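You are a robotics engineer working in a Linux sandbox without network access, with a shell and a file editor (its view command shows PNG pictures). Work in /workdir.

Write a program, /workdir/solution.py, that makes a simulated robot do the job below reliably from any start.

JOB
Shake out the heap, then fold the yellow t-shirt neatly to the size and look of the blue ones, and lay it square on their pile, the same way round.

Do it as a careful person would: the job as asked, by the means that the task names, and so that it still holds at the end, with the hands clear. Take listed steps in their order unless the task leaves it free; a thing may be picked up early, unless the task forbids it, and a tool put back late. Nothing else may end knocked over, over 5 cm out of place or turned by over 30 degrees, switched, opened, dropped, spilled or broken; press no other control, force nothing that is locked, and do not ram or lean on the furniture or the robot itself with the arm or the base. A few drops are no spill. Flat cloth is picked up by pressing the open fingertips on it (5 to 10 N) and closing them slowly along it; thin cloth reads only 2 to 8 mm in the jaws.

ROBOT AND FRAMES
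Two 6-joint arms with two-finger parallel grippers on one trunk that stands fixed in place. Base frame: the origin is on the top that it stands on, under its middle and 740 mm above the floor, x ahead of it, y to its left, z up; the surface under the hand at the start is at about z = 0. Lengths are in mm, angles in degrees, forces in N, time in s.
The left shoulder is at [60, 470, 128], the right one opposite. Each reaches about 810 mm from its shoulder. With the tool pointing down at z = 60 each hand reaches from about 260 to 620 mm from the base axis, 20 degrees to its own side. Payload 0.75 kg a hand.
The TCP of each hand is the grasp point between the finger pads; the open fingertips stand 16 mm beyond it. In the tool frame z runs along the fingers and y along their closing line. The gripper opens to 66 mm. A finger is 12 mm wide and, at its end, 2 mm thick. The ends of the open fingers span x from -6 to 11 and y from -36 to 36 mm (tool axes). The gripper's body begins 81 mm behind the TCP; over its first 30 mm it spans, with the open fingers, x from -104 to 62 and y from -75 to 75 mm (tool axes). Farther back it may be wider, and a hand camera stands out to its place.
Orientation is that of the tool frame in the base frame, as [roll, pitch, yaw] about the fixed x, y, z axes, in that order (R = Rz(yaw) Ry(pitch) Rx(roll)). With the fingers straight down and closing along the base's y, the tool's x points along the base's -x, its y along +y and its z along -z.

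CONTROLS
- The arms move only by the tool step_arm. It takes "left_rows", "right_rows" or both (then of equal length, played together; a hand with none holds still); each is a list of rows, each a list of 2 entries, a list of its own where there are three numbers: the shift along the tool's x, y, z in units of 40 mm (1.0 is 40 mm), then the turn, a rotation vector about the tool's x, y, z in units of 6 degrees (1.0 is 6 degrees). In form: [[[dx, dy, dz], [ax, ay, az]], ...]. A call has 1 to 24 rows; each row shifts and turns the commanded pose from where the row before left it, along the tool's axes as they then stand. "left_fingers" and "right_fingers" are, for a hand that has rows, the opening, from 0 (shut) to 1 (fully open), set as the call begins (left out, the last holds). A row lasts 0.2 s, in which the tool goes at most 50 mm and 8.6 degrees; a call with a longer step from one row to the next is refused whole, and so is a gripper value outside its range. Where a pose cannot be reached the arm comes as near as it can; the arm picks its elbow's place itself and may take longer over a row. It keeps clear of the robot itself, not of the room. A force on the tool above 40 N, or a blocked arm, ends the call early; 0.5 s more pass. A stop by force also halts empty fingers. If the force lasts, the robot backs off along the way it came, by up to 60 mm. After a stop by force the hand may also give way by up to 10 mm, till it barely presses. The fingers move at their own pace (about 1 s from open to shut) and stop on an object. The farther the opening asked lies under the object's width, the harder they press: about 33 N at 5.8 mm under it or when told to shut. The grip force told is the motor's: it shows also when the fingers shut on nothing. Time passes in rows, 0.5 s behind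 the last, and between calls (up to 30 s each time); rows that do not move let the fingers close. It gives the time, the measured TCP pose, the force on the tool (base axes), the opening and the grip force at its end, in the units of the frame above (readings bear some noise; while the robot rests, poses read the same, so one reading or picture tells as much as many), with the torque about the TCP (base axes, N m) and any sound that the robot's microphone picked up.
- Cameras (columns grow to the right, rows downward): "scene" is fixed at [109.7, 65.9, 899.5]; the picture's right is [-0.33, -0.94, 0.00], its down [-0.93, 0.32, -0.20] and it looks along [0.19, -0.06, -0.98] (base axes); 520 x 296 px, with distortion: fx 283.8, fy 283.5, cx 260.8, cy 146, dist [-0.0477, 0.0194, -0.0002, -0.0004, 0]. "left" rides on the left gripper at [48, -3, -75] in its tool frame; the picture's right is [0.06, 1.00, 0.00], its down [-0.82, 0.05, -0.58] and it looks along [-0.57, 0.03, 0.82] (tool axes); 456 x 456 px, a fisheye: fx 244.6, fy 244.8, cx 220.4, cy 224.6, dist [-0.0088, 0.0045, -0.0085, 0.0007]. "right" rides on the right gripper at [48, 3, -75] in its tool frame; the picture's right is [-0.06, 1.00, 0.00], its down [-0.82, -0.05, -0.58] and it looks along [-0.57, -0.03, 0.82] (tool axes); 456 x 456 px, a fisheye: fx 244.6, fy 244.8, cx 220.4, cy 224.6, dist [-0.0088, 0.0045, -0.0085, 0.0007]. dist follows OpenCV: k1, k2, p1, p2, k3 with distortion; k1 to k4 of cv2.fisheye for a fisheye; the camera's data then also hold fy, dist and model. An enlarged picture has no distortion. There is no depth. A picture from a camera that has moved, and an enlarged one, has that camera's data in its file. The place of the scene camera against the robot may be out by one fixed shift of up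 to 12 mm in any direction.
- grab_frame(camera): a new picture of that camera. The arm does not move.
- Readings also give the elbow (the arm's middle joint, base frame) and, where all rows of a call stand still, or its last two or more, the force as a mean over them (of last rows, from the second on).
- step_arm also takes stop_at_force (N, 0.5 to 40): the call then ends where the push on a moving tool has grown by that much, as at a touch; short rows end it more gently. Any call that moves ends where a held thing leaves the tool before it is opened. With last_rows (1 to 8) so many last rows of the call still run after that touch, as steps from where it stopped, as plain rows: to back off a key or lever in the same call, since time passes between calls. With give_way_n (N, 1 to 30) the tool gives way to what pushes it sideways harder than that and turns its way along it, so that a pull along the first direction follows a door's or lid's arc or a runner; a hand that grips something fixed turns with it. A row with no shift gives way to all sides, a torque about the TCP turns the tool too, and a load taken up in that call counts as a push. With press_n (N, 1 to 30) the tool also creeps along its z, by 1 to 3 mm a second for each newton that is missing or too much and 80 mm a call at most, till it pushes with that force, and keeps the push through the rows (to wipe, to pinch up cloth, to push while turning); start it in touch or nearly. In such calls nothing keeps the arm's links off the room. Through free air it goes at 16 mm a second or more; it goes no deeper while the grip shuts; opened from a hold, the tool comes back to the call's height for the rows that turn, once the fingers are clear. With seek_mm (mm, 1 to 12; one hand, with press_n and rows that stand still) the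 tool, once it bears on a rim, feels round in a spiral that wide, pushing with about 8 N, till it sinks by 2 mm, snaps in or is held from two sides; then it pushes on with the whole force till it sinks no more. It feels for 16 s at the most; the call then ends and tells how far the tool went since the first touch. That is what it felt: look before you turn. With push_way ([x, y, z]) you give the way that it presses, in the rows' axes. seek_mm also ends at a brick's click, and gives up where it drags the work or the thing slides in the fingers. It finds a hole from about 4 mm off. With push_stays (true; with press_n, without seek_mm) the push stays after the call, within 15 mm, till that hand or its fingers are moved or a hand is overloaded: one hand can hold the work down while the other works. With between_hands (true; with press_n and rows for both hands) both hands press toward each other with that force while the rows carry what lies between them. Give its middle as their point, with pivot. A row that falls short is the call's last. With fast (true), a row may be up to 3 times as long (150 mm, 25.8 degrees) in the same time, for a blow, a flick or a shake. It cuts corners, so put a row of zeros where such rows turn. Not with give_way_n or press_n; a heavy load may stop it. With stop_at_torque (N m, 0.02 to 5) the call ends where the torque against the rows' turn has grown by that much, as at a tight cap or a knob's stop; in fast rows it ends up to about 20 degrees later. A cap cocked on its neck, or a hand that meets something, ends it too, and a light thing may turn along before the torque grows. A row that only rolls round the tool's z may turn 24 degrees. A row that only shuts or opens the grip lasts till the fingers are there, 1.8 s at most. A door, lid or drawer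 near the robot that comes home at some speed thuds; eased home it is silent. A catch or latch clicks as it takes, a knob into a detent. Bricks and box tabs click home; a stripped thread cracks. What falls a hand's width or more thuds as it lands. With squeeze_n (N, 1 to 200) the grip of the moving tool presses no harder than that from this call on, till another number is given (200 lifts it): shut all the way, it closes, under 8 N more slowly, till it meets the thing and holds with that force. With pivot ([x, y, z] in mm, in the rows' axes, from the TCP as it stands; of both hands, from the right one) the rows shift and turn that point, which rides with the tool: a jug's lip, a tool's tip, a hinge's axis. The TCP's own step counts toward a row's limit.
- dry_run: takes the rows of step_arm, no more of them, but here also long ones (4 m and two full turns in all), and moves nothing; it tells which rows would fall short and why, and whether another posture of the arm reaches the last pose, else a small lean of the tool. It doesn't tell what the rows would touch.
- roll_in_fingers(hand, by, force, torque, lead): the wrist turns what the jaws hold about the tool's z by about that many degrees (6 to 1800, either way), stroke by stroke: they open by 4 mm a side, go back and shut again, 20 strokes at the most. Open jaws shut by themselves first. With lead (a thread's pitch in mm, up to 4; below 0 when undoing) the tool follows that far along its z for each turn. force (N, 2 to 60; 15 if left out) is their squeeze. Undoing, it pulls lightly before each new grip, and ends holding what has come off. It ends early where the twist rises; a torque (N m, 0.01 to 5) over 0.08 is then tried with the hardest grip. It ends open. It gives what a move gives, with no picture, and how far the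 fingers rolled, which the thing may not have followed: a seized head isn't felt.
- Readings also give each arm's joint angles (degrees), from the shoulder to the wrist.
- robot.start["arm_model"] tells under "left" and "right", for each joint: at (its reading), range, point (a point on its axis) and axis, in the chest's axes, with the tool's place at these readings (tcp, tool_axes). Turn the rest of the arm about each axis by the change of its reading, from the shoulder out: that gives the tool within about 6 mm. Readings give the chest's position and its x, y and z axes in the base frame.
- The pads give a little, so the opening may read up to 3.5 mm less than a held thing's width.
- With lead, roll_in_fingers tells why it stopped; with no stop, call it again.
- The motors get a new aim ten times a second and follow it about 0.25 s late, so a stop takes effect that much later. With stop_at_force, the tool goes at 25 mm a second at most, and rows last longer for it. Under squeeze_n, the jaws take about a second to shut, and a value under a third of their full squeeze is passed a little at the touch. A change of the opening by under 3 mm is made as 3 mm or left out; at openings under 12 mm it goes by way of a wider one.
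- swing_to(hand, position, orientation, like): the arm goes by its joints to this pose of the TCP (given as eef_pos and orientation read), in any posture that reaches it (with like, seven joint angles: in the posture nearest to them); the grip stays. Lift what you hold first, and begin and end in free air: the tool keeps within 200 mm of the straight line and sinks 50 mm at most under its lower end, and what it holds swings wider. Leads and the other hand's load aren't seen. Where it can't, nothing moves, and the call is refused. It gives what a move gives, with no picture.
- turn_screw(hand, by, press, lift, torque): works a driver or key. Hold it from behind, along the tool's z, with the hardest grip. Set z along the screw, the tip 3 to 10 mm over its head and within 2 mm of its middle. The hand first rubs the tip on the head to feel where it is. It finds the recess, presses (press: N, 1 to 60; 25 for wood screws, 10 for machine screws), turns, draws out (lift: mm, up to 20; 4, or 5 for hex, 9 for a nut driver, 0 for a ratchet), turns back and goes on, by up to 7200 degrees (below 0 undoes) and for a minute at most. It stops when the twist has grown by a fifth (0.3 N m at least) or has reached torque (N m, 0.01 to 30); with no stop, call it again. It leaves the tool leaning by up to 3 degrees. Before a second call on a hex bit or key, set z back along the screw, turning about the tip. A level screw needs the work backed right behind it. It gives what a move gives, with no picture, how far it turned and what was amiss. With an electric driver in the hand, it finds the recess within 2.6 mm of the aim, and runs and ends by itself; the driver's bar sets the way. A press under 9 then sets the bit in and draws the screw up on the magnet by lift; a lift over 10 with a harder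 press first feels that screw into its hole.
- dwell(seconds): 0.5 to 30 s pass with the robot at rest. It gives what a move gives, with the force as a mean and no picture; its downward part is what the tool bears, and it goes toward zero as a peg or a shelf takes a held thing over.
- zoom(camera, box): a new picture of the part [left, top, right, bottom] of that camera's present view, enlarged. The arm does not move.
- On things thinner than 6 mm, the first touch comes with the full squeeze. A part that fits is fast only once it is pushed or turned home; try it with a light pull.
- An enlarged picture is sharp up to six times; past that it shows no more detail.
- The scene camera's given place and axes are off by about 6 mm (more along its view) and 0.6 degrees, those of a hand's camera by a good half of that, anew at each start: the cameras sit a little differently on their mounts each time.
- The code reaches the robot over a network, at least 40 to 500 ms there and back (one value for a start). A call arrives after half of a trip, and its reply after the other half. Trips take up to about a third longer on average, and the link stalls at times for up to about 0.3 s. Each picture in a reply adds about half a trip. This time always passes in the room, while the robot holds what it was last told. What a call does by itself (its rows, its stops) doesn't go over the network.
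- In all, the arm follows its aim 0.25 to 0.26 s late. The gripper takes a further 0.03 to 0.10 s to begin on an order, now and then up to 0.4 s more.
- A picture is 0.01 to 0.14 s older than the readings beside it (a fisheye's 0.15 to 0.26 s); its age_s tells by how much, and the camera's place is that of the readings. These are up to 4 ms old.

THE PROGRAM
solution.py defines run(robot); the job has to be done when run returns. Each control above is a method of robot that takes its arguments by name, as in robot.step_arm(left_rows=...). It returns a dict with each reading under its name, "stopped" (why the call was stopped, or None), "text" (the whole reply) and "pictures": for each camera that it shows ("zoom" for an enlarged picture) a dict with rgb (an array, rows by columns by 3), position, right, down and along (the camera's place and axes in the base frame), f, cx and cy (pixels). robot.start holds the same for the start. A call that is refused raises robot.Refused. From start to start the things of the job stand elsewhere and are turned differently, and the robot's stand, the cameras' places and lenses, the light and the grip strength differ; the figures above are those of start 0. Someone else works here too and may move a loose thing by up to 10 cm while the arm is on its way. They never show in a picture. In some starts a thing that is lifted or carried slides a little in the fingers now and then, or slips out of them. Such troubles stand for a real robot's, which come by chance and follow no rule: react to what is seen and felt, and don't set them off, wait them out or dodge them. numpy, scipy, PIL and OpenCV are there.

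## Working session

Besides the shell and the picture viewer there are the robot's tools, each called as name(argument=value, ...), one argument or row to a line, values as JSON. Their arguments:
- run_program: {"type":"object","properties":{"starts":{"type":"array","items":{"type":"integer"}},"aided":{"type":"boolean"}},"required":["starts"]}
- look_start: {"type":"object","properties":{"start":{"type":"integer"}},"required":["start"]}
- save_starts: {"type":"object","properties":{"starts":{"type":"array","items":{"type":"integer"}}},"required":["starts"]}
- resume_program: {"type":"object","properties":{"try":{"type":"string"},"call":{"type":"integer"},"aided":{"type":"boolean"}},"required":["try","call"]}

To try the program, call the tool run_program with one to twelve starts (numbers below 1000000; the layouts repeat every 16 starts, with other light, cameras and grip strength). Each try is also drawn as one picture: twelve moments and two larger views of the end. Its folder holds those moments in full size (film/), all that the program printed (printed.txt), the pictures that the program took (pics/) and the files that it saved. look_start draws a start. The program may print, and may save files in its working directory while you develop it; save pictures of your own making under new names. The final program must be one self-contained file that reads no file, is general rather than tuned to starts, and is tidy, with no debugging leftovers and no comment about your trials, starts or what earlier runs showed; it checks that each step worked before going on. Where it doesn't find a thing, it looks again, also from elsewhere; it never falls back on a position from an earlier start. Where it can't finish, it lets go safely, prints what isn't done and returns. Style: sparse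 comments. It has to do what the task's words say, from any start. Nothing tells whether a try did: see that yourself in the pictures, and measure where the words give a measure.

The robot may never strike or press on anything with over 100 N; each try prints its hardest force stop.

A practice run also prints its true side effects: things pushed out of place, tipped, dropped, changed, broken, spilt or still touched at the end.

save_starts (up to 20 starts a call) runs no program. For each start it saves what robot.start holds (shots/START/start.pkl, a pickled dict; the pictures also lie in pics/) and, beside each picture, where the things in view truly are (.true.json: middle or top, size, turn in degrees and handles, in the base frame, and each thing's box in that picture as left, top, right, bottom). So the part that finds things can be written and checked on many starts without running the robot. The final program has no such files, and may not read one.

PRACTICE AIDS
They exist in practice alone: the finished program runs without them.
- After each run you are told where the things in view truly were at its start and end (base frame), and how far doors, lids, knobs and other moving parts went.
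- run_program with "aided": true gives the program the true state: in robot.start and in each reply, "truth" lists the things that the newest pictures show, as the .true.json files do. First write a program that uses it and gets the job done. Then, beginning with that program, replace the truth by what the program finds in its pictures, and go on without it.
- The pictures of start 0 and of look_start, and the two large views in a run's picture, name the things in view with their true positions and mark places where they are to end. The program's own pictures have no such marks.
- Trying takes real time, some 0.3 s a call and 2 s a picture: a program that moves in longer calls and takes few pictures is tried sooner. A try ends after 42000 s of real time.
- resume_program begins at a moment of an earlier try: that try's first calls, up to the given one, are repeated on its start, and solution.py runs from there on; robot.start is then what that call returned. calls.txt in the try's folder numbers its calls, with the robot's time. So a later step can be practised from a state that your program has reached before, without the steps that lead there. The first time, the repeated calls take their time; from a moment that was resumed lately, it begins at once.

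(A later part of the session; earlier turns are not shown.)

```bash
cd /workdir; cat src/e_open.py src/f_fold.py
```

```text
# ---------------------------------------------------------------- opening the shirt out

# Points of the shirt's outline, each with the way that the outline faces there.
SHOULDER_SEAM = ((138, 49), (0.5, -0.87))
MID_SLEEVE = ((190, 80), (0.55, -0.83))
HEM_TIP = (HEM_CORNER, (0.71, 0.71))
# The lines by which the shirt is held: along its side, and along a side's fold.
SIDE_LINE = np.array([(130, 64), (145, 425)], float)
FOLD_LINE = np.array([(95, 45), (73, 423)], float)


class Opener(Handler):
    """Shakes the heap out and lays the shirt face down, collar to the left, its near side folded in."""

    def open_out(self):
        rough_lays = 0
        for _ in range(10):
            lie = self.lie()
            flat = lie.fit > 0.935 and self.far_side_is_flat(lie)
            face_up = self.shows_print(lie)
            log("lie", lie.values.round(), round(lie.fit, 3), flat, face_up, self.robot.blues(), view=self.scene, marks=lie.parts()); self.robot.tell()
            if flat and not face_up and np.all(np.abs(lie.beyond_fold(FOLD_LINE * (-lie.far, 1))) < (17, 22)):
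                return lie
            if self.arms.clock() > TIME_LIMIT:
                break
            side = lie.fit > 0.78 and (flat or rough_lays < 2) and self.free_pair(lie, SHOULDER_SEAM, 1)
            diagonal = lie.fit > 0.9 and not rough_lays and self.free_pair(lie, MID_SLEEVE, -1)
            try:
                if flat and face_up:
                    self.lay_by_fold(lie)
                elif side:
                    self.lay_by(side, SIDE_LINE, 262, shake=lie.fit < 0.935)
                elif diagonal:
                    self.pinch_pair(diagonal)
                    self.spread_slanted(min(distance(*diagonal.values()), 445))
                else:
                    self.shake_out(lie)
                rough_lays = rough_lays + 1 if side and not flat else 0
            except Setback as trouble:
                print("Looking again:", trouble); log("SETBACK", trouble)
                self.let_go()
        raise Setback("the shirt does not lie open")

    def lie(self):
        self.look()
        lie = fit_lie(self.scene, self.cloth)
        if lie.fit > 0.85:
            self.complete(lie.parts())
        return lie

    def shows_print(self, lie):
        near = np.linalg.norm(self.scene.places - lie.place(PRINT), axis=-1) < 65
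        return np.count_nonzero(self.scene.red() & self.cloth & near) * CELL ** 2 > 60

    @staticmethod
    def far_side_is_flat(lie):
        points = np.array([(-40, 10), (-40, 437), SLEEVE_TIP, HEM_CORNER]) * (lie.far, 1)
        return lie.down[1] < -0.9 and lie.beyond_fold(points).max() < 8

    def find(self, lie, feature, sign):
        """Where to pinch a feature on one side of the shirt, or None where it does not lie free."""
        point, outward = np.multiply(feature, (sign, 1))
        place = lie.place(point)
        outward = unit(lie.place(point + outward) - place)
        steps = self.scene.places[self.cloth] - place
        steps = steps[np.linalg.norm(steps, axis=1) < 70]
        if not len(steps) or not lie.is_clear(point):
            return None
        step = steps[(steps @ outward - (steps @ along(heading(outward) + 90)) ** 2 / 70).argmax()]
        return self.inside(place + step) if np.linalg.norm(step) < 58 else None

    def free_pair(self, lie, feature, hem_side):
        """The feature for the left hand and the hem's corner on its side (1) or the other (-1) for the right, or None."""
        for sign in sorted((1, -1), key=lambda s: -lie.place(SIDE_LINE * (s, 1))[:, 0].sum()):
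            places = {"left": self.find(lie, feature, sign), "right": self.find(lie, HEM_TIP, sign * hem_side)}
            if all(place is not None and self.can_pinch(h, place) for h, place in places.items()):
                arm_lines = [np.linspace(SHOULDER[h][:2], places[h], 20) for h in HANDS]
                if np.linalg.norm(arm_lines[0][:, None] - arm_lines[1], axis=-1).min() > 200:
                    return places
        return None

    def protrusion(self):
        """The tip of what sticks out farthest from the bulk of the cloth, within the left hand's reach."""
        bulk = ndimage.distance_transform_edt(self.cloth) * CELL
        out = ndimage.distance_transform_edt(bulk < min(45, 0.8 * bulk.max()))[self.cloth]
        for tip in self.scene.places[self.cloth][np.argsort(-out)][::10]:
            if self.can_pinch("left", tip):
                return self.inside(tip)
        raise Setback("the shirt lies out of reach")

    def shake_out(self, lie):
        """Hang the shirt from a sleeve, then from there and its farthest corner, and lay it down."""
        sleeves = [self.find(lie, MID_SLEEVE, sign) for sign in (1, -1)] if lie.fit > 0.78 else []
        sleeves = [place for place in sleeves if place is not None and self.can_pinch("left", place)]
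        self.trail(max(sleeves, key=lambda place: place[0]) if sleeves else self.protrusion())
        span = self.persist(self.take_far_end, ["right"])
        if span:
            self.spread_slanted(span)
        else:
            self.let_go()

    def trail(self, place, floor=0.0, height=0.0):
        """Hang the shirt from one place, shake it and draw it out straight; the left hand keeps hold."""
        arms = self.arms
        centre = self.scene.places[self.cloth].mean(0)
        self.pinch({"left": ridge("left", place, heading(place - centre))}, floor=floor, height=height, travel=140)
        arms.move({"left": [(*place, floor + 130), (230, -60, 420), (190, -115, 540)]}, {"left": -78.0})
        arms.shake(["left"], (130, 40, -25))
        arms.move({"left": [(260, 70, 380), (330, 260, 170), (390, 390, 70), (425, 470, 35)]}, {"left": -20.0})
        self.check_hold(["left"])

    def take_far_end(self):
        """Pinch the trailed shirt's free end; gives the span between the hands, or 0 where it is still bunched."""
        points, held = self.look(), self.arms.tip("left")[:2]
        end = self.inside(points[np.linalg.norm(points - held, axis=1).argmax()])
        log("rope", end.round(), round(distance(held, end)), view=self.scene, marks=[end]); self.robot.tell()
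        if distance(held, end) < 370 or not self.can_pinch("right", end):
            return 0
        self.pinch({"right": ridge("right", end, heading(held - end))})
        return min(distance(held, end), 505)

    def lay_by_fold(self, lie):
        """Turn the shirt face down by its far fold line, so that the side beyond it falls onto the back."""
        top, hem = lie.place(FOLD_LINE * (lie.far, 1))
        places = {"left": self.edge_along(top + 25 * lie.down, -lie.down) + 17 * lie.down,
                  "right": self.edge_along(hem - 25 * lie.down, lie.down) - 15 * lie.down}
        if self.pile.gap(places["right"]) < 45:
            return self.shake_out(lie)
        self.lay_by(places, FOLD_LINE, 246, shake=False, least=2.6)

    def lay_by(self, places, line, middle, shake, least=1.4):
        """Hold the shirt by a line from shoulder to hem and lay it out with its middle at that distance ahead."""
        top, hem = places["left"], places["right"]
        self.pinch_pair(places, least)
        span = np.clip(distance(top, hem) - distance(*line), 0, 12) + line[1, 1] - line[0, 1] - 4
        end = np.clip(self.pile.place(PILE_OUTLINE)[:, 1].max() + 74, -165, -90)
        ends = {"left": np.array([middle - line[0, 0], end + span]), "right": np.array([middle - line[1, 0], end])}
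        turn = wrap(heading(ends["right"] - ends["left"]) - heading(hem - top))
        self.spread(ends, {h: self.arms.yaw[h] + turn for h in HANDS}, shake)

    def pinch_pair(self, places, least=1.4):
        way = heading(places["right"] - places["left"])
        log("lay", *[p.round() for p in places.values()], round(distance(*places.values())), view=self.scene, marks=places.values())
        self.pinch({h: ridge(h, place, way, least) for h, place in places.items()})

    def spread_slanted(self, span):
        """Shake and lay down the shirt that is held by two opposite corners."""
        slant = np.clip((span - 400) * 1.4, 0, 130)
        self.spread({"left": (110 + slant, np.sqrt(span ** 2 - slant ** 2) - 120), "right": (110, -120)},
                    {"left": -60.0, "right": 70.0}, shake=True)

    def spread(self, ends, yaws, shake):
        """Hang the shirt between the hands, beyond the table's edge, and draw it back over the edge to the ends."""
        arms = self.arms
        rise, near = (ends["right"][0] - ends["left"][0]) / 2, (ends["right"][0] + ends["left"][0]) / 2

        def way(*stations):
            return {h: [(x + (ends[h][0] - near) * (1 - up), ends[h][1], z + sign * rise * up)
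                        for x, z, up in stations] for h, sign in SIDES.items()}

        lift = way((440, 300, 0.7), (490, 430, 1))
        arms.move({h: [arms.tip(h) + (0, 0, 70)] + lift[h] for h in HANDS}, yaws)
        if shake:
            arms.shake(HANDS, (-120, 0, -20))
        self.check_hold(HANDS)
        arms.move(way((600, 380, 1), (610, 270, 1), (540, 170, 0.7), (near + 190, 75, 0.2), (near + 60, 25, 0),
                      (near, 11, 0)))
        self.release(dict.fromkeys(HANDS, (-22, 0)), 0.35)
        arms.park()


# ---------------------------------------------------------------- folding

# The strip's width at two depths. It tapers, so that its sides overlap at the hem and one grip takes both.
STRIP_WIDTHS = ((70, 186.0), (400, 137.0))
COLLAR_LINE = 194.0


class Folder(Opener):
    """Folds the face-down shirt into a packet."""

    def fold_far_side(self):
        """Turn the far sleeve and side onto the back; gives the strip's outline and where its sides overlap."""
        arms, lie = self.arms, self.open_out()
        out, down = lie.across * lie.far, lie.down
        line = []
        for (depth, width), share in zip(STRIP_WIDTHS, (0.4, 1.0)):
            middle = lie.place((0, depth))
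            lack = np.clip(width / 2 - distance(middle, self.edge_along(middle, -out)), -20, 20)
            line.append(middle + out * (width / 2 + share * lack))
        normal = along(heading(line[1] - line[0]) + 90)

        cuff, sleeve = 0.79 * down - 0.61 * out, 0.61 * down + 0.79 * out
        tip = self.inside(lie.place(SLEEVE_TIP * (lie.far, 1)), 0)
        grips = {"left": ridge("left", self.edge_along(tip - 22 * sleeve + 20 * cuff, -cuff) + 16 * cuff, heading(sleeve)),
                 "right": scoop("right", self.edge_along(lie.place((lie.far * 100, 416)), out), -out, heading(-out) - 90,
                                -8 * out)}
        self.pinch(grips)

        ways = {}
        for hand, inward, slack in (("left", cuff, 27), ("right", -out, 20)):
            start, held = arms.tip(hand)[:2], grips[hand].place + 18 * inward
            across = 2 * (held - line[0]) @ normal - slack
            ways[hand] = [(*start + (held - normal * across - start) * k, 20 + 0.41 * across * z)
                          for k, z in ((0.1, 0.5), (0.35, 1), (0.62, 1), (0.87, 0.52), (1, 0))]
        arms.move(ways, {"left": arms.yaw["left"] - 104, "right": arms.yaw["right"]}, pace=36,
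                  leans={"left": (0, 0), "right": 8 * out})
        self.release({"left": -25 * (0.79 * down + 0.61 * out), "right": -28 * out}, 0.35)
        arms.park()
        body = lie.parts()[0]
        return clip_polygon(body, (body - line[0]) @ normal), 0.7 * lack

    def fold_hem(self, outline, seam):
        """Draw the strip into the right hand's reach and turn its hem up to the collar."""
        arms = self.arms
        self.look()
        strip = Band(self.complete([outline]), np.array([0.0, -1.0]))
        log("strip", round(strip.length()), [round(strip.width(t)) for t in (70, 220, 400)], round(strip.bulge(), 1), round(seam), view=self.scene); self.robot.tell()
        if strip.length() < 415 or strip.bulge() > 14 or any(abs(strip.width(d) - w) > 19 for d, w in STRIP_WIDTHS):
            raise Setback("the sides are not folded neatly")

        down = strip.way
        aside = along(heading(down) + 90) * seam
        edge = self.edge_along(strip.middle(390) + aside, down)
        if self.pile.gap(edge) < 40:
            raise Setback("the hem lies too near the pile")
        self.pinch({"right": scoop("right", edge, -down, heading(down) - 90, -14 * down, 0.8, 4.2)}, 0.8, height=3)
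        start = arms.tip("right")[:2]
        top = np.array([max(start[0], 275), start[1] + 62 - max(strip.middle(16)[1] - COLLAR_LINE, 20)])
        arms.move({"right": [(*start + (top - start) * k, z) for k, z in ((0.2, 60), (0.5, 120), (1, 175))]}, pace=30)
        self.check_hold(["right"])

        points = self.look()
        chest = Band(points[points @ down < np.min(points @ down) + 220], down).middle(70)
        down = unit(top - aside - chest)
        target = self.edge_along(chest, -down) + 24 * down + aside
        log("dragged", target.round(), round(heading(down)), view=self.scene, marks=[target])
        arms.move({"right": [(*top + (target - top) * k, z)
                             for k, z in ((0.3, 170), (0.55, 145), (0.8, 93), (0.95, 48), (1, 22))]},
                  {"right": arms.yaw["right"] + wrap(heading(down) - heading(strip.way))}, leans=UPRIGHT, pace=30)
        self.release({"right": -30 * down}, 0.4)
        arms.park()

    def packet(self):
        packet = Band(self.look(), np.array([0.0, -1.0]))
        log("half", round(packet.length()), [round(packet.width(t)) for t in (70, packet.length() - 40)], round(packet.bulge(), 1), round(heading(packet.way)), view=self.scene); self.robot.tell()
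        if abs(packet.length() - 224) > 20 or not 150 < packet.width(packet.length() - 40) < 200:
            raise Setback("the hem is not folded up neatly")
        return packet
```

```bash
cd /workdir; cat src/g_stack.py src/h_job.py; cat dev/x17.py; cat dev/build.sh; ls dev tmp | head -150
```

```text
# ---------------------------------------------------------------- stacking

SPLAY, STRETCH = 27.0, 6.0
# The hands' way from where the packet hangs to where it lies, as (back, up) in shares of its length.
LAYING_ARC = ((1.04, 0.91), (0.91, 0.8), (0.65, 0.71), (0.3, 0.49), (0.07, 0.2), (0, 0.03))
COLLAR_END = np.array([-90.0, 0.0])
SHIRT_PARALLAX = np.array([-1.0, 3.0])


def splay(angle):
    """The leans that keep two hands apart while they hold one edge, side by side across that heading."""
    return {h: along(angle - 90 * sign) * SPLAY for h, sign in SIDES.items()}


def base_distance(pile):
    return np.linalg.norm(pile.place(PILE_OUTLINE) - SHOULDER["right"][:2], axis=1).min()


def room_fault(pile):
    """How far the pile is from leaving room for the open shirt."""
    outline = pile.place(PILE_OUTLINE)
    excess = (outline[:, 1].max() + 190, 2 * (outline[:, 0].max() - 480), 2 * (118 - base_distance(pile)))
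    return np.linalg.norm(np.maximum(excess, 0)) / 32


def reach_fault(pile, corners):
    """How far the pile is from where both hands reach over it, clear of the mast and of the packet's corners."""
    far, near = pile.place((90, 52)), pile.place((-122, 52))
    excess = (distance(far, SHOULDER["left"]) - 678, distance(near, SHOULDER["left"]) - 672,
              138 - (near + 98 * pile.side)[0], 1.3 * (PILE_WIDTH / 2 + 54 - pile.locate(corners)[:, 1].min()),
              pile.middle[0] - 335, 2 * (abs(pile.angle - 3) - 17))
    return np.linalg.norm(np.maximum(excess, 0)) / 24


def place_fault(pile, home):
    """How far the pile is from its own place, and from keeping off the right arm's base."""
    return np.linalg.norm([*pile.middle - home.middle, 1.4 * wrap(pile.angle - home.angle),
                           1.5 * max(144 - base_distance(pile), 0)]) / 26


def push_track(pile, way, length, turn):
    """The fingertips' places in a push along an arc, from its run-up on."""
    touch = np.radians(turn) / length * 86 ** 2 * along(way - 90) - PUSH_REACH[way] * along(way)
    return [pile.place(touch - RUN_UP * along(way))] + [pile.pushed(way, length * k, turn * k).place(touch)
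                                                        for k in np.linspace(0, 1, 7)]


def best_push(pile, fault, is_free):
    """The way, length and turn of the push that leaves the least fault, among those that start on a free place."""
    pushes = []
    for way in PUSH_REACH:
        for bend in np.linspace(-0.3, 0.3, 21):
            start, finger = push_track(pile, way, 1, bend)[0], 33 * along(pile.angle + way + 90)
            if (165 < distance(start, SHOULDER["right"]) < 660 and np.linalg.norm(start) > 130
                    and is_free(start + finger) and is_free(start - finger)):
                pushes += [(way, length, length * bend) for length in range(12, 330, 6)]
    if not pushes:
        raise Setback("the pile is out of reach")
    return min(pushes, key=lambda push: fault(pile.pushed(*push)) + push[1] / 500 + abs(push[2]) / 500)


class Stacker(Folder):
    """Slides the pile to where both hands reach it, lays the packet on it and slides it back."""

    home = cover = None

    def find_pile(self):
        def fit(view):
            angles = self.pile.angle + np.r_[-45, 0, 45] if self.pile else range(0, 360, 45)
            self.scene, pile = view, fit_pile(view, angles, self.cover)
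            log("pile", pile.middle.round(), round(pile.angle), round(pile.fit, 3), round(pile.share_seen, 2), self.robot.blues(), view=view, marks=[pile.place(PILE_OUTLINE)])
            return pile

        pile = fit(self.scene_view(PILE_AREA, 34.0))
        for place, least in (((360, -380), 0.8), ((380, -250), 0.7)):
            if pile.fit < least or pile.share_seen < 0.5:
                pile = fit(self.wide_view("right", place, PILE_AREA, 34.0))
        if pile.fit < 0.62:
            raise Setback("the pile of blue shirts is not in sight")
        self.pile = pile
        return pile

    def pile_view(self, height):
        """One camera's top view of the whole pile: the scene camera's if it shows all of it, else the right hand's."""
        pile, area = self.pile, around(self.pile.middle, 220)
        if project(self.whole, [(*place, PACKET_TOP) for place in pile.place(1.2 * PILE_OUTLINE)])[2].all():
            return self.scene_view(area, height)
        return self.view_from_above("right", pile.place((0, 38)), pile.angle + 90, area, height)

    def push_pile(self, pile, way, length, turn):
        """Slide the pile along an arc with the right hand's open fingertips against its lowest shirt."""
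        arms = self.arms
        start, *track = push_track(pile, way, length, turn)
        first, last = along(pile.angle + way), along(pile.angle + way + turn)
        yaw = free_yaw("right", track[3], heading(-first - last)) - turn / 2
        log("push", way, length, round(turn))
        arms.move({"right": [(*start, 140), (*start, 100)]}, {"right": yaw}, 1.0, leans={"right": first * 28})
        self.check_pile(pile)
        arms.move({"right": [(*start, 8)]}, pace=16, rest=1)
        arms.move({"right": [(*place, 6) for place in (track[0] - 20 * first, *track[1:])]}, {"right": yaw + turn},
                  leans={"right": last * 28}, pace=17)
        arms.move({"right": [(*track[-1] - 18 * last, 10), (*track[-1] - 34 * last, 140)]})
        arms.park()

    def check_pile(self, pile):
        view = self.scene_view(PILE_AREA, 34.0)
        if has_moved(ndimage.binary_dilation(pile.silhouette(view), iterations=7), view.blue()):
            raise Miss("the pile has been moved")

    def shift_pile(self, fault):
        """Push the pile until its fault is small; gives its pose."""
        for pushes in range(6):
            pile = self.find_pile()
            if fault(pile) < 1 + 0.12 * pushes:
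                return pile
            cloth, first = self.scene.places[self.scene.yellow()], self.home is None
            self.home = self.home or pile
            push = best_push(pile, fault, lambda place: not np.any(np.linalg.norm(cloth - place, axis=1) < 18))
            try:
                self.push_pile(pile, *push)
            except Setback as trouble:
                print("Pushing again:", trouble); log("SETBACK", trouble)
                if first and isinstance(trouble, Miss):
                    self.home = None
                self.let_go()
        raise Setback("the pile cannot be slid into place")

    def return_pile(self):
        if self.home:
            self.shift_pile(lambda pile: place_fault(pile, self.home))

    def stack(self):
        """Turn the packet face up onto the pile; gives the pile as its own view showed it before."""
        packet = self.packet()
        corners = packet.sides(packet.length() - 20) + 20 * packet.way
        pile = self.shift_pile(lambda p: reach_fault(p, corners))
        view = self.pile_view(34.0)
        bare = fit_pile(view, [pile.angle])
        log("bare", bare.middle.round(), round(bare.angle), round(bare.fit, 3), view=view, marks=[bare.place(PILE_OUTLINE)])
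        self.carry(self.packet(), pile)
        return bare if bare.fit > 0.62 else pile

    def carry(self, packet, pile):
        """Lift the packet by its fold, set its collar on the pile and lay it forward, anew where it lands askew."""
        arms, down, length = self.arms, packet.way, packet.length()
        half = self.pinch_fold(packet, pile) + STRETCH
        hang, end, aim = length - 22, length / 2 - 18, pile
        high = PILE_HEIGHT + hang + 26
        held = np.mean([arms.tip(h)[:2] for h in HANDS], axis=0)
        lift = [(*held - down * k, z, heading(-down)) for k, z in ((5, 60), (25, 0.7 * hang), (55, high))]

        def station(back, z):
            return (*aim.place((end - hang * back, 0)), z, aim.angle)

        for allowed in (11, 14, np.inf):
            self.move_edge(half, lift, pace=36)
            self.move_edge(half, np.linspace(lift[-1], station(1.06, high), 6)[1:], pace=36, rest=3)
            self.check_pile(pile); self.robot.tell()
            self.move_edge(half, [station(back, PILE_HEIGHT + 8 + hang * up) for back, up in LAYING_ARC], pace=26)
            landed = self.find_landed(pile)
            if np.abs(pile.locate(landed.place(COLLAR_END)) - COLLAR_END).max() < allowed:
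                break
            lift = [station(back, high - hang * below) for back, below in ((0.2, 0.65), (0.6, 0.2), (1.06, 0))]
            aim = Pile(*pile.place(landed.locate(aim.middle)), aim.angle + pile.angle - landed.angle)
        snap(self, HANDS, "end")
        self.release(dict.fromkeys(HANDS, 26 * pile.ahead), 0.45)
        arms.move({h: [arms.tip(h, True) + (-40, 90 * sign, 60)] for h, sign in SIDES.items()})
        arms.park()

    def pinch_fold(self, packet, pile):
        """Take the packet near both corners of its fold; gives half the span between the hands."""
        down, depth, angle = packet.way, packet.length() - 40, heading(-packet.way)
        half = max(packet.width(depth) / 2 - 29, 50)
        edges = {h: self.edge_along(packet.middle(depth) + along(angle + 90) * sign * half, down)
                 for h, sign in SIDES.items()}
        if min(pile.gap(edge) for edge in edges.values()) < 34:
            raise Setback("the folded shirt lies too near the pile")
        grips = {h: scoop(h, edges[h], -down, angle - 90, splay(angle)[h] - 12 * down, 0.7, 4.0) for h in HANDS}
        self.pinch(grips, 0.7, height=8)
        return half

    def move_edge(self, half, stations, **options):
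        """Carry the edge between the hands through stations: its middle's place and the heading across it."""
        ways = {h: [(*(x, y) + along(angle + 90) * sign * half, z) for x, y, z, angle in stations]
                for h, sign in SIDES.items()}
        last = stations[-1][3]
        self.arms.move(ways, dict.fromkeys(HANDS, last - 90), leans=splay(last), **options)
        self.check_hold(HANDS)

    def find_landed(self, pile):
        """Where the held shirt lies, judged by its collar half, which the hands do not hide."""
        view = self.scene_view(around(pile.middle, 220), PACKET_TOP)
        known = view.seen & (pile.locate(view.places)[..., 0] < 15)
        cloth = view.yellow() & known

        def score(change):
            outline = Pile(*pile.place(change[:2]), pile.angle + change[2]).place(PILE_OUTLINE + SHIRT_PARALLAX)
            return overlap(paint([outline], known.shape, view.origin, CELL) & known, cloth)

        fit, change = climb(score, (0, 0, 0), (8, 8, 4), 150)
        log("held", round(fit, 3), change.round(), view=view, marks=[pile.place(PILE_OUTLINE)]); self.robot.tell()
        change = np.clip(change, (-25, -25, -8), (25, 25, 8))
        return Pile(*pile.place(change[:2]), pile.angle + change[2])


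# ---------------------------------------------------------------- the job

ROUNDS = 10
ROUND_TIME = 250.0
# The bounds of a shirt that lies square on the pile, as the scene camera sees them.
NEAT_BOUNDS = np.array([(-113, -94), (122, 94)])


def flaws(points, printed, pile):
    """How the shirt on the pile departs from a neat one, each as a share of what is allowed."""
    shirt, local = Band(points, pile.ahead), pile.locate(points)
    low, high = local.min(0), local.max(0)
    errors = np.array([low, high]) - NEAT_BOUNDS
    offsets = np.arange(-50, 51, 2) + (low[1] + high[1]) / 2
    back = np.array([[local[np.abs(local[:, 1] - offset - side) < 4, 0].min(initial=0) for offset in offsets]
                     for side in (-50, -16, 16, 50)])
    neckline = back[1] + back[2] - back[0] - back[3]
    return {"its edges are off the pile's": np.abs(errors).max() / 20,
            "its size is off": np.abs(errors[1] - errors[0]).max() / 23,
            "it is not square": (1 - len(points) * CELL ** 2 / np.prod(high - low)) / 0.22,
            "it lies askew": abs(wrap(heading(shirt.way) - pile.angle)) / 7,
            "something sticks out": shirt.bulge() / 11,
            "its collar is off the middle": abs(offsets[neckline.argmax()] - offsets.mean()) / 19,
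            "its front does not show": distance(printed.mean(0), pile.place((12, 0))) / 28 if len(printed) > 40 else 9}


class Job(Stacker):
    def inspect(self, pile):
        """The worst flaw of the shirt on the pile, or None where it lies neatly."""
        view = self.pile_view(PACKET_TOP)
        points = view.places[view.yellow()]
        if len(points) * CELL ** 2 < 15000:
            raise Setback("it has not landed on the pile")
        self.cover = cv2.convexHull(pile.locate(points).astype("f4"))[:, 0]
        found = flaws(points, view.places[view.red() & view.yellow()], pile)
        log("laid", np.round(list(found.values()), 2), self.robot.blues(), view=view, marks=[pile.place(PILE_OUTLINE)]); self.robot.tell()
        return max(found, key=found.get) if max(found.values()) > 1 + self.arms.clock() / 6000 else None

    def clear_pile(self):
        """Draw the shirt away where it lies on the pile or in the way of pushing it."""
        self.cover = None
        for _ in range(3):
            points = self.look(PACKET_TOP)[::7]
            gaps = np.array([self.pile.gap(point) for point in points])
            if gaps.min() > (90 if room_fault(self.pile) > 1 else -20):
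                return
            if gaps.min() < -50:
                self.trail(min(points[gaps < -40], key=lambda p: distance(p, SHOULDER["left"])), PILE_HEIGHT, 20)
            else:
                self.look()
                self.trail(self.protrusion())
            self.let_go()

    def attempt(self):
        if self.pile:
            self.clear_pile()
        self.shift_pile(room_fault)
        outline, seam = self.persist(self.fold_far_side)
        self.persist(lambda: self.fold_hem(outline, seam))
        return self.inspect(self.persist(self.stack))

    def do(self):
        """Gives what is left undone, or None."""
        for _ in range(ROUNDS):
            try:
                self.arms.park()
                flaw = self.attempt()
                undone = flaw and f"the shirt lies on the pile, but {flaw}"
            except Setback as trouble:
                undone = f"the shirt is not folded and stacked: {trouble}"
                self.let_go()
            if not undone or self.arms.clock() > TIME_LIMIT - ROUND_TIME:
                break
            print("Starting over, as", undone); log("SETBACK", undone[26:])
        try:
            self.return_pile()
        except Setback as trouble:
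            print("Not done: the pile is not back in its place:", trouble)
            self.let_go()
        return undone
TIME_LIMIT=520.0; ROUND_TIME=220.0
def run(robot):
    undone=Job(Spy(robot)).do(); log("END",undone); print("END",undone)
#!/bin/bash
cd /workdir; cat src/a_head.py dev/devlog.py src/[b-y]_*.py dev/xc.py dev/$1.py > solution.py
dev:
build.sh
cam.py
devlog.py
e1.py
e2.py
e3.py
e4.py
e5.py
e6.py
e7.py
ends.py
flaw.py
grips.py
held.py
hem.py
lap.py
lib0.py
mock.py
off.py
plan.py
reg.py
rv.py
sheet.py
show.py
span.py
story.py
sv.py
t1.py
vs.py
why.py
x1.py
x10.py
x11.py
x12.py
x13.py
x14.py
x15.py
x16.py
x17.py
x2.py
x3.py
x4.py
x5.py
x6.py
x7.py
x8.py
x9.py
xc.py
zall.py
zat.py
zoomv.py

tmp:
a.py
bd.py
cov.py
e1.py
edit.py
lf.py
lies.pkl
log.txt
lv.py
m.png
m1.png
m2.png
mc.py
mock_start0
mock_start1
mock_start12
mock_start2
mock_start3
mock_start7
pf.py
piles.py
pl.py
plan.py
pp.py
pushplan.py
pv.py
stb.py
t.py
```

```bash
cd /workdir; cat dev/devlog.py dev/xc.py; cat dev/why.py; cat dev/plan.py; cat dev/story.py; cat dev/flaw.py; cat tmp/edit.py; ls; ls runs 2>/dev/null | tail
```

```text
import os,time,pickle
_LOG=open('log.txt','a'); _N=[0]; _REC=[]
START=int(os.getcwd().split('start')[-1])
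def log(*a,view=None,marks=()):
    if view is not None:
        _N[0]+=1; im=view.rgb[...,::-1].copy(); im[~view.seen]//=3; k=2 if im.shape[0]<200 else 1
        im=cv2.resize(im,None,fx=k,fy=k)
        for m in marks:
            q=((np.atleast_2d(m)[:,:2]-view.origin)/CELL*k)[:,::-1].round().astype(int)
            if len(q)==1: cv2.circle(im,tuple(q[0].tolist()),3,(255,0,0),-1)
            else: cv2.polylines(im,[q],True,(255,0,0),1)
        cv2.imwrite(f'v{_N[0]:02d}_{a[0]}.png',im[::-1,::-1]); a=(f'<v{_N[0]:02d}>',)+a
    _LOG.write(' '.join(str(x) for x in a)+'\n'); _LOG.flush()
class Spy:
    def __init__(s,robot):
        s.robot=robot; s.start=robot.start; s.Refused=robot.Refused; s.n=0; s.truth=robot.start.get('truth'); s.t0=time.time(); s.last=dict(robot.start)
    def __getattr__(s,name):
        f=getattr(s.robot,name)
        def call(**k):
            t=time.time(); r=f(**k); s.n+=1
            if r.get('truth'): s.truth=r['truth']
            if name=='step_arm':
                s.last=r; hs=[h for h in HANDS if h+'_rows' in k]
                o=f"  [{s.n} t={r['time_s']} +{time.time()-t:.0f}] {len(k[hs[0]+'_rows'])}r {'P' if 'press_n' in k else ''}{'F' if k.get('fast') else ''}"
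                for h in hs: o+=f" {h[0].upper()}{np.round(r[h+'_eef_pos']).astype(int)} F{np.round(r[h+'_force']).astype(int)} w{r[h+'_grip_width']} g{r.get(h+'_grip_force')}"
                log(o, r['stopped'] or '')
            elif r.get('pictures'):
                _REC.append(dict(n=s.n,name=name,k=k,pic=next(iter(r['pictures'].values())),truth=r.get('truth'),v=_N[0],read={a:b for a,b in s.last.items() if 'eef' in a or 'orient' in a}))
                pickle.dump(_REC,open('rec.pkl','wb'))
            return r
        return call
    def blues(s): return [(np.round(t['centre']).tolist(),t['yaw']-90) for t in s.truth or [] if 'blue' in t['name']]
    def yellow(s):
        return next((t for t in s.truth or [] if 'yellow' in t['name']),None)
    def tell(s):
        t=s.yellow()
        if t: log('    truth',{k:np.array(t[k]).astype(int if k!='lies_open' else float).tolist() for k in ('own_corners','neck','lies_open','top_z','corners') if k in t})
def snap(H,hands,tag):
    for h in hands:
        p=H.robot.grab_frame(camera=h)['pictures'][h]; _N[0]+=1; cv2.imwrite(f'v{_N[0]:02d}_grip_{tag}.png',p['rgb'][100:400,70:370,::-1])
MOCK='mock' in os.getcwd()
def begin(robot,offsets):
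    H=Job(Spy(robot))
    for h,o in zip(HANDS,offsets): H.arms.offset[h]=np.array(o,float)
    return H
import sys,pickle,glob,re,cv2,numpy as np
for f in sorted(glob.glob('/workdir/src/*.py')): exec(open(f).read())
def log(*a,**k): pass
def load(run,st,v):
    d='/workdir/runs/%03d_start%s'%(int(run),st); R=pickle.load(open(d+'/rec.pkl','rb'))
    J=Job.__new__(Job)
    for l in open(d+'/log.txt'):
        m=re.match(r'<v\d+> pile \[([^\]]*)\] (\S+)',l)
        if m: J.pile=Pile(*np.array(m.group(1).split(),float),float(m.group(2)))
        if l.startswith('<v%02d>'%int(v)): break
    p=[x for x in R if x['v']==int(v)-1 and x['name']=='zoom'][-1]['pic']
    J.scene=TopView(p); J.cloth=J.scene.yellow(); return J
if __name__=='__main__':
  for a in sys.argv[1:]:
    J=load(*a.split(':')); lie=fit_lie(J.scene,J.cloth)
    print(a,lie.values.round(),round(lie.fit,3))
    for sign in (1,-1):
        for n,f,h in (('seam',SHOULDER_SEAM,'left'),('sleeve',MID_SLEEVE,'left'),('hem',HEM_TIP,'right')):
            p=J.find(lie,f,sign); print('  ',sign,n,None if p is None else (p.round(),J.can_pinch(h,p),round(J.pile.gap(p))),lie.is_clear(np.multiply(f[0],(sign,1))))
import sys,pickle,glob,json,numpy as np,time
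for f in sorted(glob.glob('/workdir/src/[a-h]_*.py')): exec(open(f).read())
for n in range(16):
    T=[t for f in glob.glob(f'/workdir/shots/{n}/pics/*.true.json')+glob.glob(f'/workdir/shots/{n+16}/pics/*.true.json') for t in json.load(open(f))['things'] if 'blue' in t['name']]
    if not T: print(n,'none'); continue
    T=max(T,key=lambda t:t['centre'][2]); P=Pile(*T['centre'][:2],T['yaw']-90); C=np.array([(172,-15),(332,15)]); t=time.time()
    f=lambda p:reach_fault(p,C); a=best_push(P,f,lambda p:True); Q=P.pushed(*a); g=lambda p:place_fault(p,P); b=best_push(Q,g,lambda p:True); R=Q.pushed(*b)
    print(n,P.middle,P.angle,'base',round(base_distance(P)),'push',np.round(a),'start',round(distance(push_track(P,*a)[0],SHOULDER['right'])),'->',Q.middle.round(),round(Q.angle),round(f(Q),2),'back',np.round(b),(R.middle-P.middle).round(),round(R.angle-P.angle),round(g(R),2),round(time.time()-t,1))
import sys,glob,re
# usage: story.py run [starts]  one line per decision
run=int(sys.argv[1]); want=sys.argv[2].split(',') if len(sys.argv)>2 else None
for d in sorted(glob.glob('/workdir/runs/%03d_*'%run),key=lambda d:int(d.split('start')[-1])):
    s=d.split('start')[-1]
    if want and s not in want: continue
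    t=0; out=[]; L=open(d+'/log.txt').read().split('\n'); last=''
    for l in L:
        m=re.search(r't=([\d.]+)',l)
        if l.startswith('  [') and m:
            t=float(m.group(1)); w=re.findall(r'w([\d.]+) g',l)
            if ' 5r P' in last and ' 5r P' not in l: out.append('w'+'/'.join(w))
            last=l
            tail=re.sub(r'.*g[\d.]+ ?','',l).strip()
            if tail: out.append('STOP:'+tail[:40])
        elif '> lie' in l:
            m=re.match(r'<v(\d+)> lie \[(.*)\] ([\d.]+) (\w+) (\w+)',l); v=m.group(2).replace('.','').split()
            out.append(f"\n   v{m.group(1)} t{t:.0f} fit{m.group(3)} {'F' if m.group(4)=='True' else '-'}{'U' if m.group(5)=='True' else '-'} ({','.join(v)})")
        elif '> rope' in l: out.append('rope'+l.split()[-1])
        elif '> lay ' in l: out.append('lay'+l.split()[-1])
        elif l.startswith('SETBACK'): out.append('!'+l[8:50])
        elif re.search('> (strip|half|laid)',l): out.append(f'\n   t{t:.0f} '+l[:75])
        elif l.startswith('push'): out.append(l)
    print('==',s,'end t',t,' '.join(out))
import sys,pickle,glob,re,os,numpy as np
os.makedirs('/workdir/tmp/mock_start0',exist_ok=True); os.chdir('/workdir/tmp/mock_start0')
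for f in sorted(glob.glob('/workdir/src/[a-h]_*.py')): exec(open(f).read())
print('edges size square askew bulge collar front')
for run in sys.argv[1:]:
  for d in sorted(glob.glob('/workdir/runs/%03d_*'%int(run)),key=lambda d:int(d.split('start')[-1])):
    R=None
    for l in open(d+'/log.txt'):
        m=re.match(r'<v(\d+)> pile \[ *(-?\d+)\. +(-?\d+)\.\] (-?\d+)',l)
        if m: pile=Pile(*map(float,m.groups()[1:]))
        m=re.match(r'<v(\d+)> laid',l)
        if m:
            R=R or pickle.load(open(d+'/rec.pkl','rb')); r=[x for x in R if x['v']==int(m.group(1))-1][-1]; V=TopView(r['pic'],PILE_AREA,PACKET_TOP); c=V.yellow()
            try: f=flaws(V.places[c],V.places[V.red()&c],pile)
            except Setback as e: print(d[-12:],e); continue
            loc=pile.locate(V.places[c]); o=''
            if r['truth']:
                Y=[t for t in r['truth'] if 'yellow' in t['name']][0]; B=sorted([t for t in r['truth'] if 'blue' in t['name']],key=lambda t:-t['centre'][2])
                if B:
                    P=Pile(*B[0]['centre'][:2],B[0]['yaw']-90); C=P.locate(np.array(Y['corners'])[:,:2]); C=C[np.argsort((np.degrees(np.arctan2(C[:,1],C[:,0])))%360)]
                    o=f"neck {P.locate(Y['neck'][:2]).round().astype(int)} {C.round().astype(int).tolist()} top {Y['top_z']}"
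            print(run,d.split('start')[-1].rjust(3),'v'+m.group(1),' '.join(f'{v:.2f}' for v in f.values()),'BAD' if max(f.values())>1 else 'ok ',loc.min(0).round().astype(int),loc.max(0).round().astype(int),pile.locate(V.places[V.red()&c].mean(0)).round(),o)
def sub(f,*pairs):
    p='/workdir/src/'+f; s=open(p).read()
    for a,b in zip(pairs[::2],pairs[1::2]):
        assert s.count(a)==1,(f,s.count(a),a)
        s=s.replace(a,b)
    open(p,'w').write(s)
def between(f,a,b,new):
    p='/workdir/src/'+f; s=open(p).read(); i=s.index(a); j=s.index(b,i) if b else len(s)
    open(p,'w').write(s[:i]+new+s[j:])
__pycache__
dev
pics
runs
shots
solution.py
src
src_m2
src_v1
src_v2
src_v3
src_v4
src_v5
start0
tmp
038_start69
038_start70
038_start71
038_start72
038_start73
038_start74
038_start76
038_start77
038_start78
038_start79
```

```bash
cd /workdir; python3 dev/story.py 38 2>&1 | cut -c1-900
```

```text
== 65 end t 462.4 
   v02 t3 fit0.385 -- (208,20,233,360,0) w2.7 rope446 w3.4 
   v06 t54 fit0.936 -- (178,111,216,43,37) lay359 w2.9/2.6 
   v10 t80 fit0.952 FU (245,59,263,4,130) lay378 w3.0/3.2 
   v14 t102 fit0.968 F- (242,27,268,4,94) w2.7 
   t124 <v17> strip 443 [192, 160, 138] 4.4 -12 w5.0 
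   t148 <v20> half 222 [193, 166] 1.3 -77 push 90 264 24 
   t164 <v24> half 222 [194, 166] 1.5 -77 w5.6/6.1 
   t201 <v31> laid [0.91 1.2  0.8  0.86 0.16 0.32 0.33] [([308.0, -163.0, 31.0], 18 !, but its size is off w2.2 push 270 102 -15 
   v35 t240 fit0.863 -- (420,322,131,305,26) STOP:stopped in row 2 (left hand): the held t w3.4 rope384 w3.4 
   v39 t294 fit0.896 -- (83,77,-1,268,21) w2.6 rope357 
   v42 t319 fit0.918 -- (462,339,253,189,-24) w0.0 !the left hand has not got all the cloth 
   v44 t333 fit0.905 -- (397,356,276,164,44) w0.0 !the left hand has not got all the cloth 
   v46 t347 fit0.905 -- (397,354,276,164,43) w4.5 rope272 
   v49 t372 fit0.938 -- (502,373,235,189,-3) w0.0 !the left hand has not got all the cloth 
   v51 t384 fit0.928 -- (502,373,233,191,-6) w0.0 !the left hand has not got all the cloth 
   v53 t397 fit0.956 -- (198,382,244,45,-39) w0.0 !the left hand has not got all the cloth 
   v55 t413 fit0.93 -- (479,393,257,170,19) w0.0 !the left hand has not got all the cloth 
   v57 t424 fit0.931 -- (480,393,257,169,20) w3.0 rope265 push 270 168 -10
== 66 end t 448.3 
   v02 t3 fit0.379 -- (343,-86,219,180,-0) w3.9 rope417 w8.6 
   v06 t67 fit0.439 -- (54,36,106,180,0) w8.2 rope380 w6.6 
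   v10 t134 fit0.567 -- (71,67,264,0,0) w3.9 rope386 w4.7 
   v14 t197 fit0.878 -- (156,54,218,50,45) lay298 w3.5/3.5 
   v18 t234 fit0.933 -U (241,35,264,4,117) lay355 w3.1/2.7 
   v22 t267 fit0.974 F- (250,36,269,358,134) lay365 w3.1/3.1 
   v26 t295 fit0.975 FU (248,41,270,356,125) lay377 w3.1/3.1 
   v30 t322 fit0.975 F- (229,28,270,3,74) w3.1 
   t348 <v33> strip 427 [180, 158, 138] 6.4 0 w5.5 
   t374 <v36> half 211 [178, 165] 0.8 -77 push 90 186 -28 
   t392 <v40> half 211 [178, 165] 1.0 -77 w6.2/5.5 
   t432 <v46> laid [0.75 0.38 0.67 0.15 0.42 0.63 0.78] [([269.0, -160.0, 31.0], -1 push 270 204 24
== 69 end t 621.1 
   v02 t3 fit0.383 -- (161,68,228,0,-0) w3.8 rope448 w3.4 
   v06 t65 fit0.945 -- (182,102,216,46,57) lay363 w3.2/6.6 
   v10 t101 fit0.961 FU (262,35,269,358,142) lay387 w7.0/7.4 
   v14 t132 fit0.965 F- (238,33,271,361,85) w3.2 
   t156 <v17> strip 440 [186, 164, 146] 4.3 -9 w4.6 
   t182 <v20> half 219 [185, 166] 2.0 -79 push 90 168 25 
   t199 <v24> half 218 [184, 166] 1.9 -79 w6.0/5.6 
   t232 <v30> laid [1.23 1.08 0.74 0.04 0.21 0.21 0.2 ] [([310.0, -176.0, 31.0], 19 !, but its edges are off the pile's w8.8 STOP:stopped in row 13 (left hand): the held  !d stacked: stopped in row 13 (left hand):  w7.6 push 270 90 -16 
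   v35 t313 fit0.777 -- (394,397,122,301,30) w3.8 rope449 w7.6 
   v39 t373 fit0.902 -- (154,72,201,61,32) lay215 w2.2/3.6 
   v43 t405 fit0.896 -U (289,81,263,6,141) w7.2 rope427 w2.4 
   v47 t473 fit0.935 -- (171,101,225,41,45) lay364 w3.2/2.4 
   v51 t507 fit0.917 -U (240,99,266,358,137) lay308 w3.2/2.8 
   v55 t537 fit0.964 F- (231,81,266,361,124) push 180 12 -4 push 0 18 -5 push 180 18 0 push 180 12 -4 push 0 12 -4 push 180 18 0
== 70 end t 363.6 
   v02 t3 fit0.378 -- (317,-17,56,-0,0) w3.4 rope423 w3.4 
   v06 t56 fit0.687 -- (148,78,225,41,31) w3.4 rope417 w3.1 
   v10 t108 fit0.913 -U (179,120,141,129,78) w3.1 rope404 w2.8 
   v14 t158 fit0.848 -U (142,116,229,35,64) lay353 STOP:stopped in row 1 (right hand): the held  w2.8/2.2 
   v18 t196 fit0.962 F- (254,61,264,3,139) lay364 w2.5/3.1 
   v22 t221 fit0.961 FU (251,63,266,358,146) lay390 STOP:stopped in row 2 (right hand): the held  w3.1/3.1 
   v26 t246 fit0.962 F- (232,66,267,5,82) w3.1 
   t270 <v29> strip 440 [186, 160, 135] 2.6 -1 w5.0 
   t294 <v32> half 223 [186, 163] 1.3 -81 push 90 132 40 
   t310 <v36> half 223 [186, 163] 1.3 -81 w5.9/5.3 
   t351 <v43> laid [1.02 0.78 0.85 0.39 0.2  0.42 0.2 ] [([307.0, -200.0, 31.0], 15 push 270 132 -36
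== 71 end t 370.5 
   v02 t3 fit0.404 -- (213,41,220,-0,0) w4.2 rope392 w3.3 
   v06 t59 fit0.93 -- (188,122,6,269,101) w3.3 rope368 
   v09 t88 fit0.792 -- (405,272,51,0,-0) w3.5 rope393 w3.3 
   v13 t141 fit0.82 -- (67,60,195,72,-3) w2.8 rope440 w3.3 
   v17 t200 fit0.925 -- (176,107,216,47,59) lay353 w2.9/3.4 
   v21 t231 fit0.97 FU (248,37,270,-3,150) lay385 w3.3/3.4 
   v25 t256 fit0.967 F- (229,34,273,1,83) w2.9 
   t279 <v28> strip 439 [176, 158, 142] 3.0 -10 w4.7 
   t308 <v31> half 214 [176, 165] 4.5 -76 push 90 246 -7 
   t324 <v35> half 214 [176, 165] 4.6 -76 w6.0/6.0 
   t355 <v41> laid [0.48 0.43 0.78 0.08 0.15 0.74 0.46] [([266.0, -168.0, 31.0], 5. push 270 264 8
== 72 end t 409.6 
   v02 t3 fit0.344 -- (206,84,232,-0,0) STOP:stopped in row 4 (left hand): the held t w3.3 rope449 w2.6 
   v06 t65 fit0.922 -- (184,109,216,44,41) lay356 w2.3/2.3 
   v10 t100 fit0.934 -U (255,89,258,7,135) w3.3 rope448 w3.3 
   v14 t157 fit0.948 -- (171,111,218,42,37) lay356 w2.6/2.6 
   v18 t192 fit0.903 -U (247,115,261,6,126) lay356 w3.3/3.3 
   v22 t223 fit0.966 F- (248,92,267,-1,137) lay368 w3.0/3.0 
   v26 t252 fit0.966 FU (247,106,269,-4,134) lay383 w3.0/3.6 
   v30 t283 fit0.969 F- (217,98,269,2,73) w3.0 
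   t309 <v33> strip 430 [177, 156, 134] 2.2 2 w5.0 
   t337 <v36> half 216 [178, 158] 2.4 -80 push 90 120 -36 !right hand out of reach, approached as far 
   t354 <v40> half 216 [178, 158] 2.6 -80 w6.3/5.6 
   t394 <v46> laid [0.8  0.55 0.69 0.04 0.11 0.42 0.46] [([241.0, -182.0, 31.0], 2. push 270 114 27
== 73 end t 227.5 
   v02 t3 fit0.37 -- (213,40,225,360,-1) w3.1 rope447 w3.1 
   v06 t56 fit0.931 -- (172,113,218,43,38) lay357 STOP:stopped in row 2 (right hand): the held  w3.5/2.6 
   v10 t92 fit0.935 FU (243,57,265,3,124) lay374 w3.2/3.9 
   v14 t119 fit0.971 F- (237,30,271,2,88) w2.4 
   t146 <v17> strip 438 [178, 156, 136] 1.9 -10 w5.1 
   t169 <v20> half 220 [176, 159] 2.3 -78 push 90 156 19 
   t185 <v24> half 220 [176, 159] 2.2 -78 w5.2/5.8 
   t214 <v30> laid [0.37 0.33 0.56 0.36 0.22 0.   0.29] [([281.0, -207.0, 31.0], 17 push 270 150 -18
== 74 end t 264.0 
   v02 t2 fit0.362 -- (149,61,233,-0,-0) w3.2 rope455 w2.9 
   v06 t52 fit0.937 -- (180,114,216,44,42) lay358 STOP:stopped in row 1 (right hand): the held  w2.0/2.2 
   v10 t77 fit0.932 -U (252,62,262,-0,126) lay360 w3.1/3.6 
   v14 t104 fit0.971 F- (248,49,267,359,130) lay369 w3.1/2.9 
   v18 t127 fit0.971 FU (261,59,270,-5,141) lay386 w3.2/3.1 
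   v22 t151 fit0.973 F- (230,57,269,3,80) w2.7 
   t172 <v25> strip 433 [184, 162, 141] 2.7 -5 w4.4 
   t195 <v28> half 220 [185, 163] 4.9 -82 push 90 156 -33 
   t209 <v32> half 220 [185, 163] 4.9 -82 w6.1/6.5 
   t250 <v39> laid [0.7  0.57 0.68 0.38 0.17 0.   0.32] [([254.0, -163.0, 31.0], -8 push 270 162 34
== 76 end t 212.1 
   v02 t2 fit0.434 -- (224,-77,206,180,1) w3.7 rope439 w2.7 
   v06 t54 fit0.925 -- (218,88,210,47,66) lay369 w3.2/3.4 
   v10 t83 fit0.946 FU (246,49,269,361,136) lay395 w3.1/3.6 
   v14 t108 fit0.959 F- (231,33,269,3,91) w2.9 
   t129 <v17> strip 448 [201, 173, 144] 3.6 -9 w4.8 
   t157 <v20> half 225 [201, 177] 3.0 -80 push 90 186 33 
   t172 <v24> half 225 [201, 177] 3.0 -80 w5.3/5.6 
   t200 <v30> laid [0.66 0.85 0.62 0.22 0.37 0.11 0.14] [([320.0, -194.0, 31.0], 13 push 270 180 -27
== 77 end t 268.9 
   v02 t2 fit0.395 -- (359,-27,44,-0,0) w4.1 rope436 w3.7 
   v06 t54 fit0.923 -- (182,100,215,46,52) lay361 STOP:stopped in row 1 (right hand): the held  w2.9/2.8 
   v10 t84 fit0.926 -U (253,42,264,362,126) lay362 w3.1/2.8 
   v14 t114 fit0.971 F- (250,34,270,359,136) lay369 w3.2/2.4 
   v18 t141 fit0.97 FU (251,42,271,354,138) lay387 w2.9/2.8 
   v22 t164 fit0.973 F- (244,39,273,2,82) w2.6 
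   t185 <v25> strip 437 [179, 156, 144] 3.4 -7 w4.7 
   t207 <v28> half 219 [177, 157] 1.4 -80 push 90 144 0 
   t221 <v32> half 219 [177, 157] 1.4 -80 w6.2/5.8 
   t257 <v39> laid [0.74 0.47 0.84 0.02 0.49 0.53 0.12] [([266.0, -182.0, 31.0], 1. push 270 144 0
== 78 end t 265.2 
   v02 t3 fit0.382 -- (269,-44,39,0,0) w7.0 rope432 w3.5 
   v06 t68 fit0.879 -- (170,101,219,45,41) lay351 w3.2/3.5 
   v10 t100 fit0.955 FU (236,43,263,0,125) lay379 w3.2/7.0 
   v14 t130 fit0.967 F- (226,34,269,4,77) w2.3 
   t157 <v17> strip 434 [186, 158, 134] 3.0 -2 !the right hand has not got all the cloth w39.4/39.1 
   t175 <v19> strip 429 [186, 160, 134] 2.7 -2 w5.8 
   t199 <v22> half 220 [186, 161] 1.4 -82 push 90 180 16 
   t215 <v26> half 220 [186, 161] 1.3 -82 w6.4/7.0 
   t251 <v32> laid [0.73 0.56 0.52 0.16 0.29 0.21 0.71] [([318.0, -180.0, 31.0], 8. push 270 174 -10
== 79 end t 353.3 
   v02 t2 fit0.388 -- (298,-43,50,0,-0) w7.6 rope410 w6.6 
   v06 t62 fit0.944 -- (201,86,-3,268,82) w7.8 rope427 w2.8 
   v10 t115 fit0.908 -U (178,92,218,47,48) lay341 w3.6/3.2 
   v14 t143 fit0.964 F- (247,45,268,-1,146) lay350 STOP:stopped in row 4 (right hand): the held  w3.2/7.2 
   v18 t172 fit0.965 FU (263,59,272,355,142) lay386 STOP:stopped in row 1 (right hand): the held  w3.2/4.2 
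   v22 t201 fit0.973 F- (238,57,272,2,84) w6.8 
   t232 <v25> strip 436 [186, 166, 146] 3.1 -7 w5.2 
   t254 <v28> half 221 [184, 168] 3.7 -80 push 90 126 -4 !right hand out of reach, approached as far push 90 132 -4 !right hand out of reach, approached as far push 90 132 -4 !right hand out of reach, approached as far push 90 132 -4 !right hand out of reach, approached as far push 90 132 -4 !right hand out of reach, approached as far push 90 132 -4 !right hand out of reach, approached as far push 0 12 -4 push 180 18 -5
```

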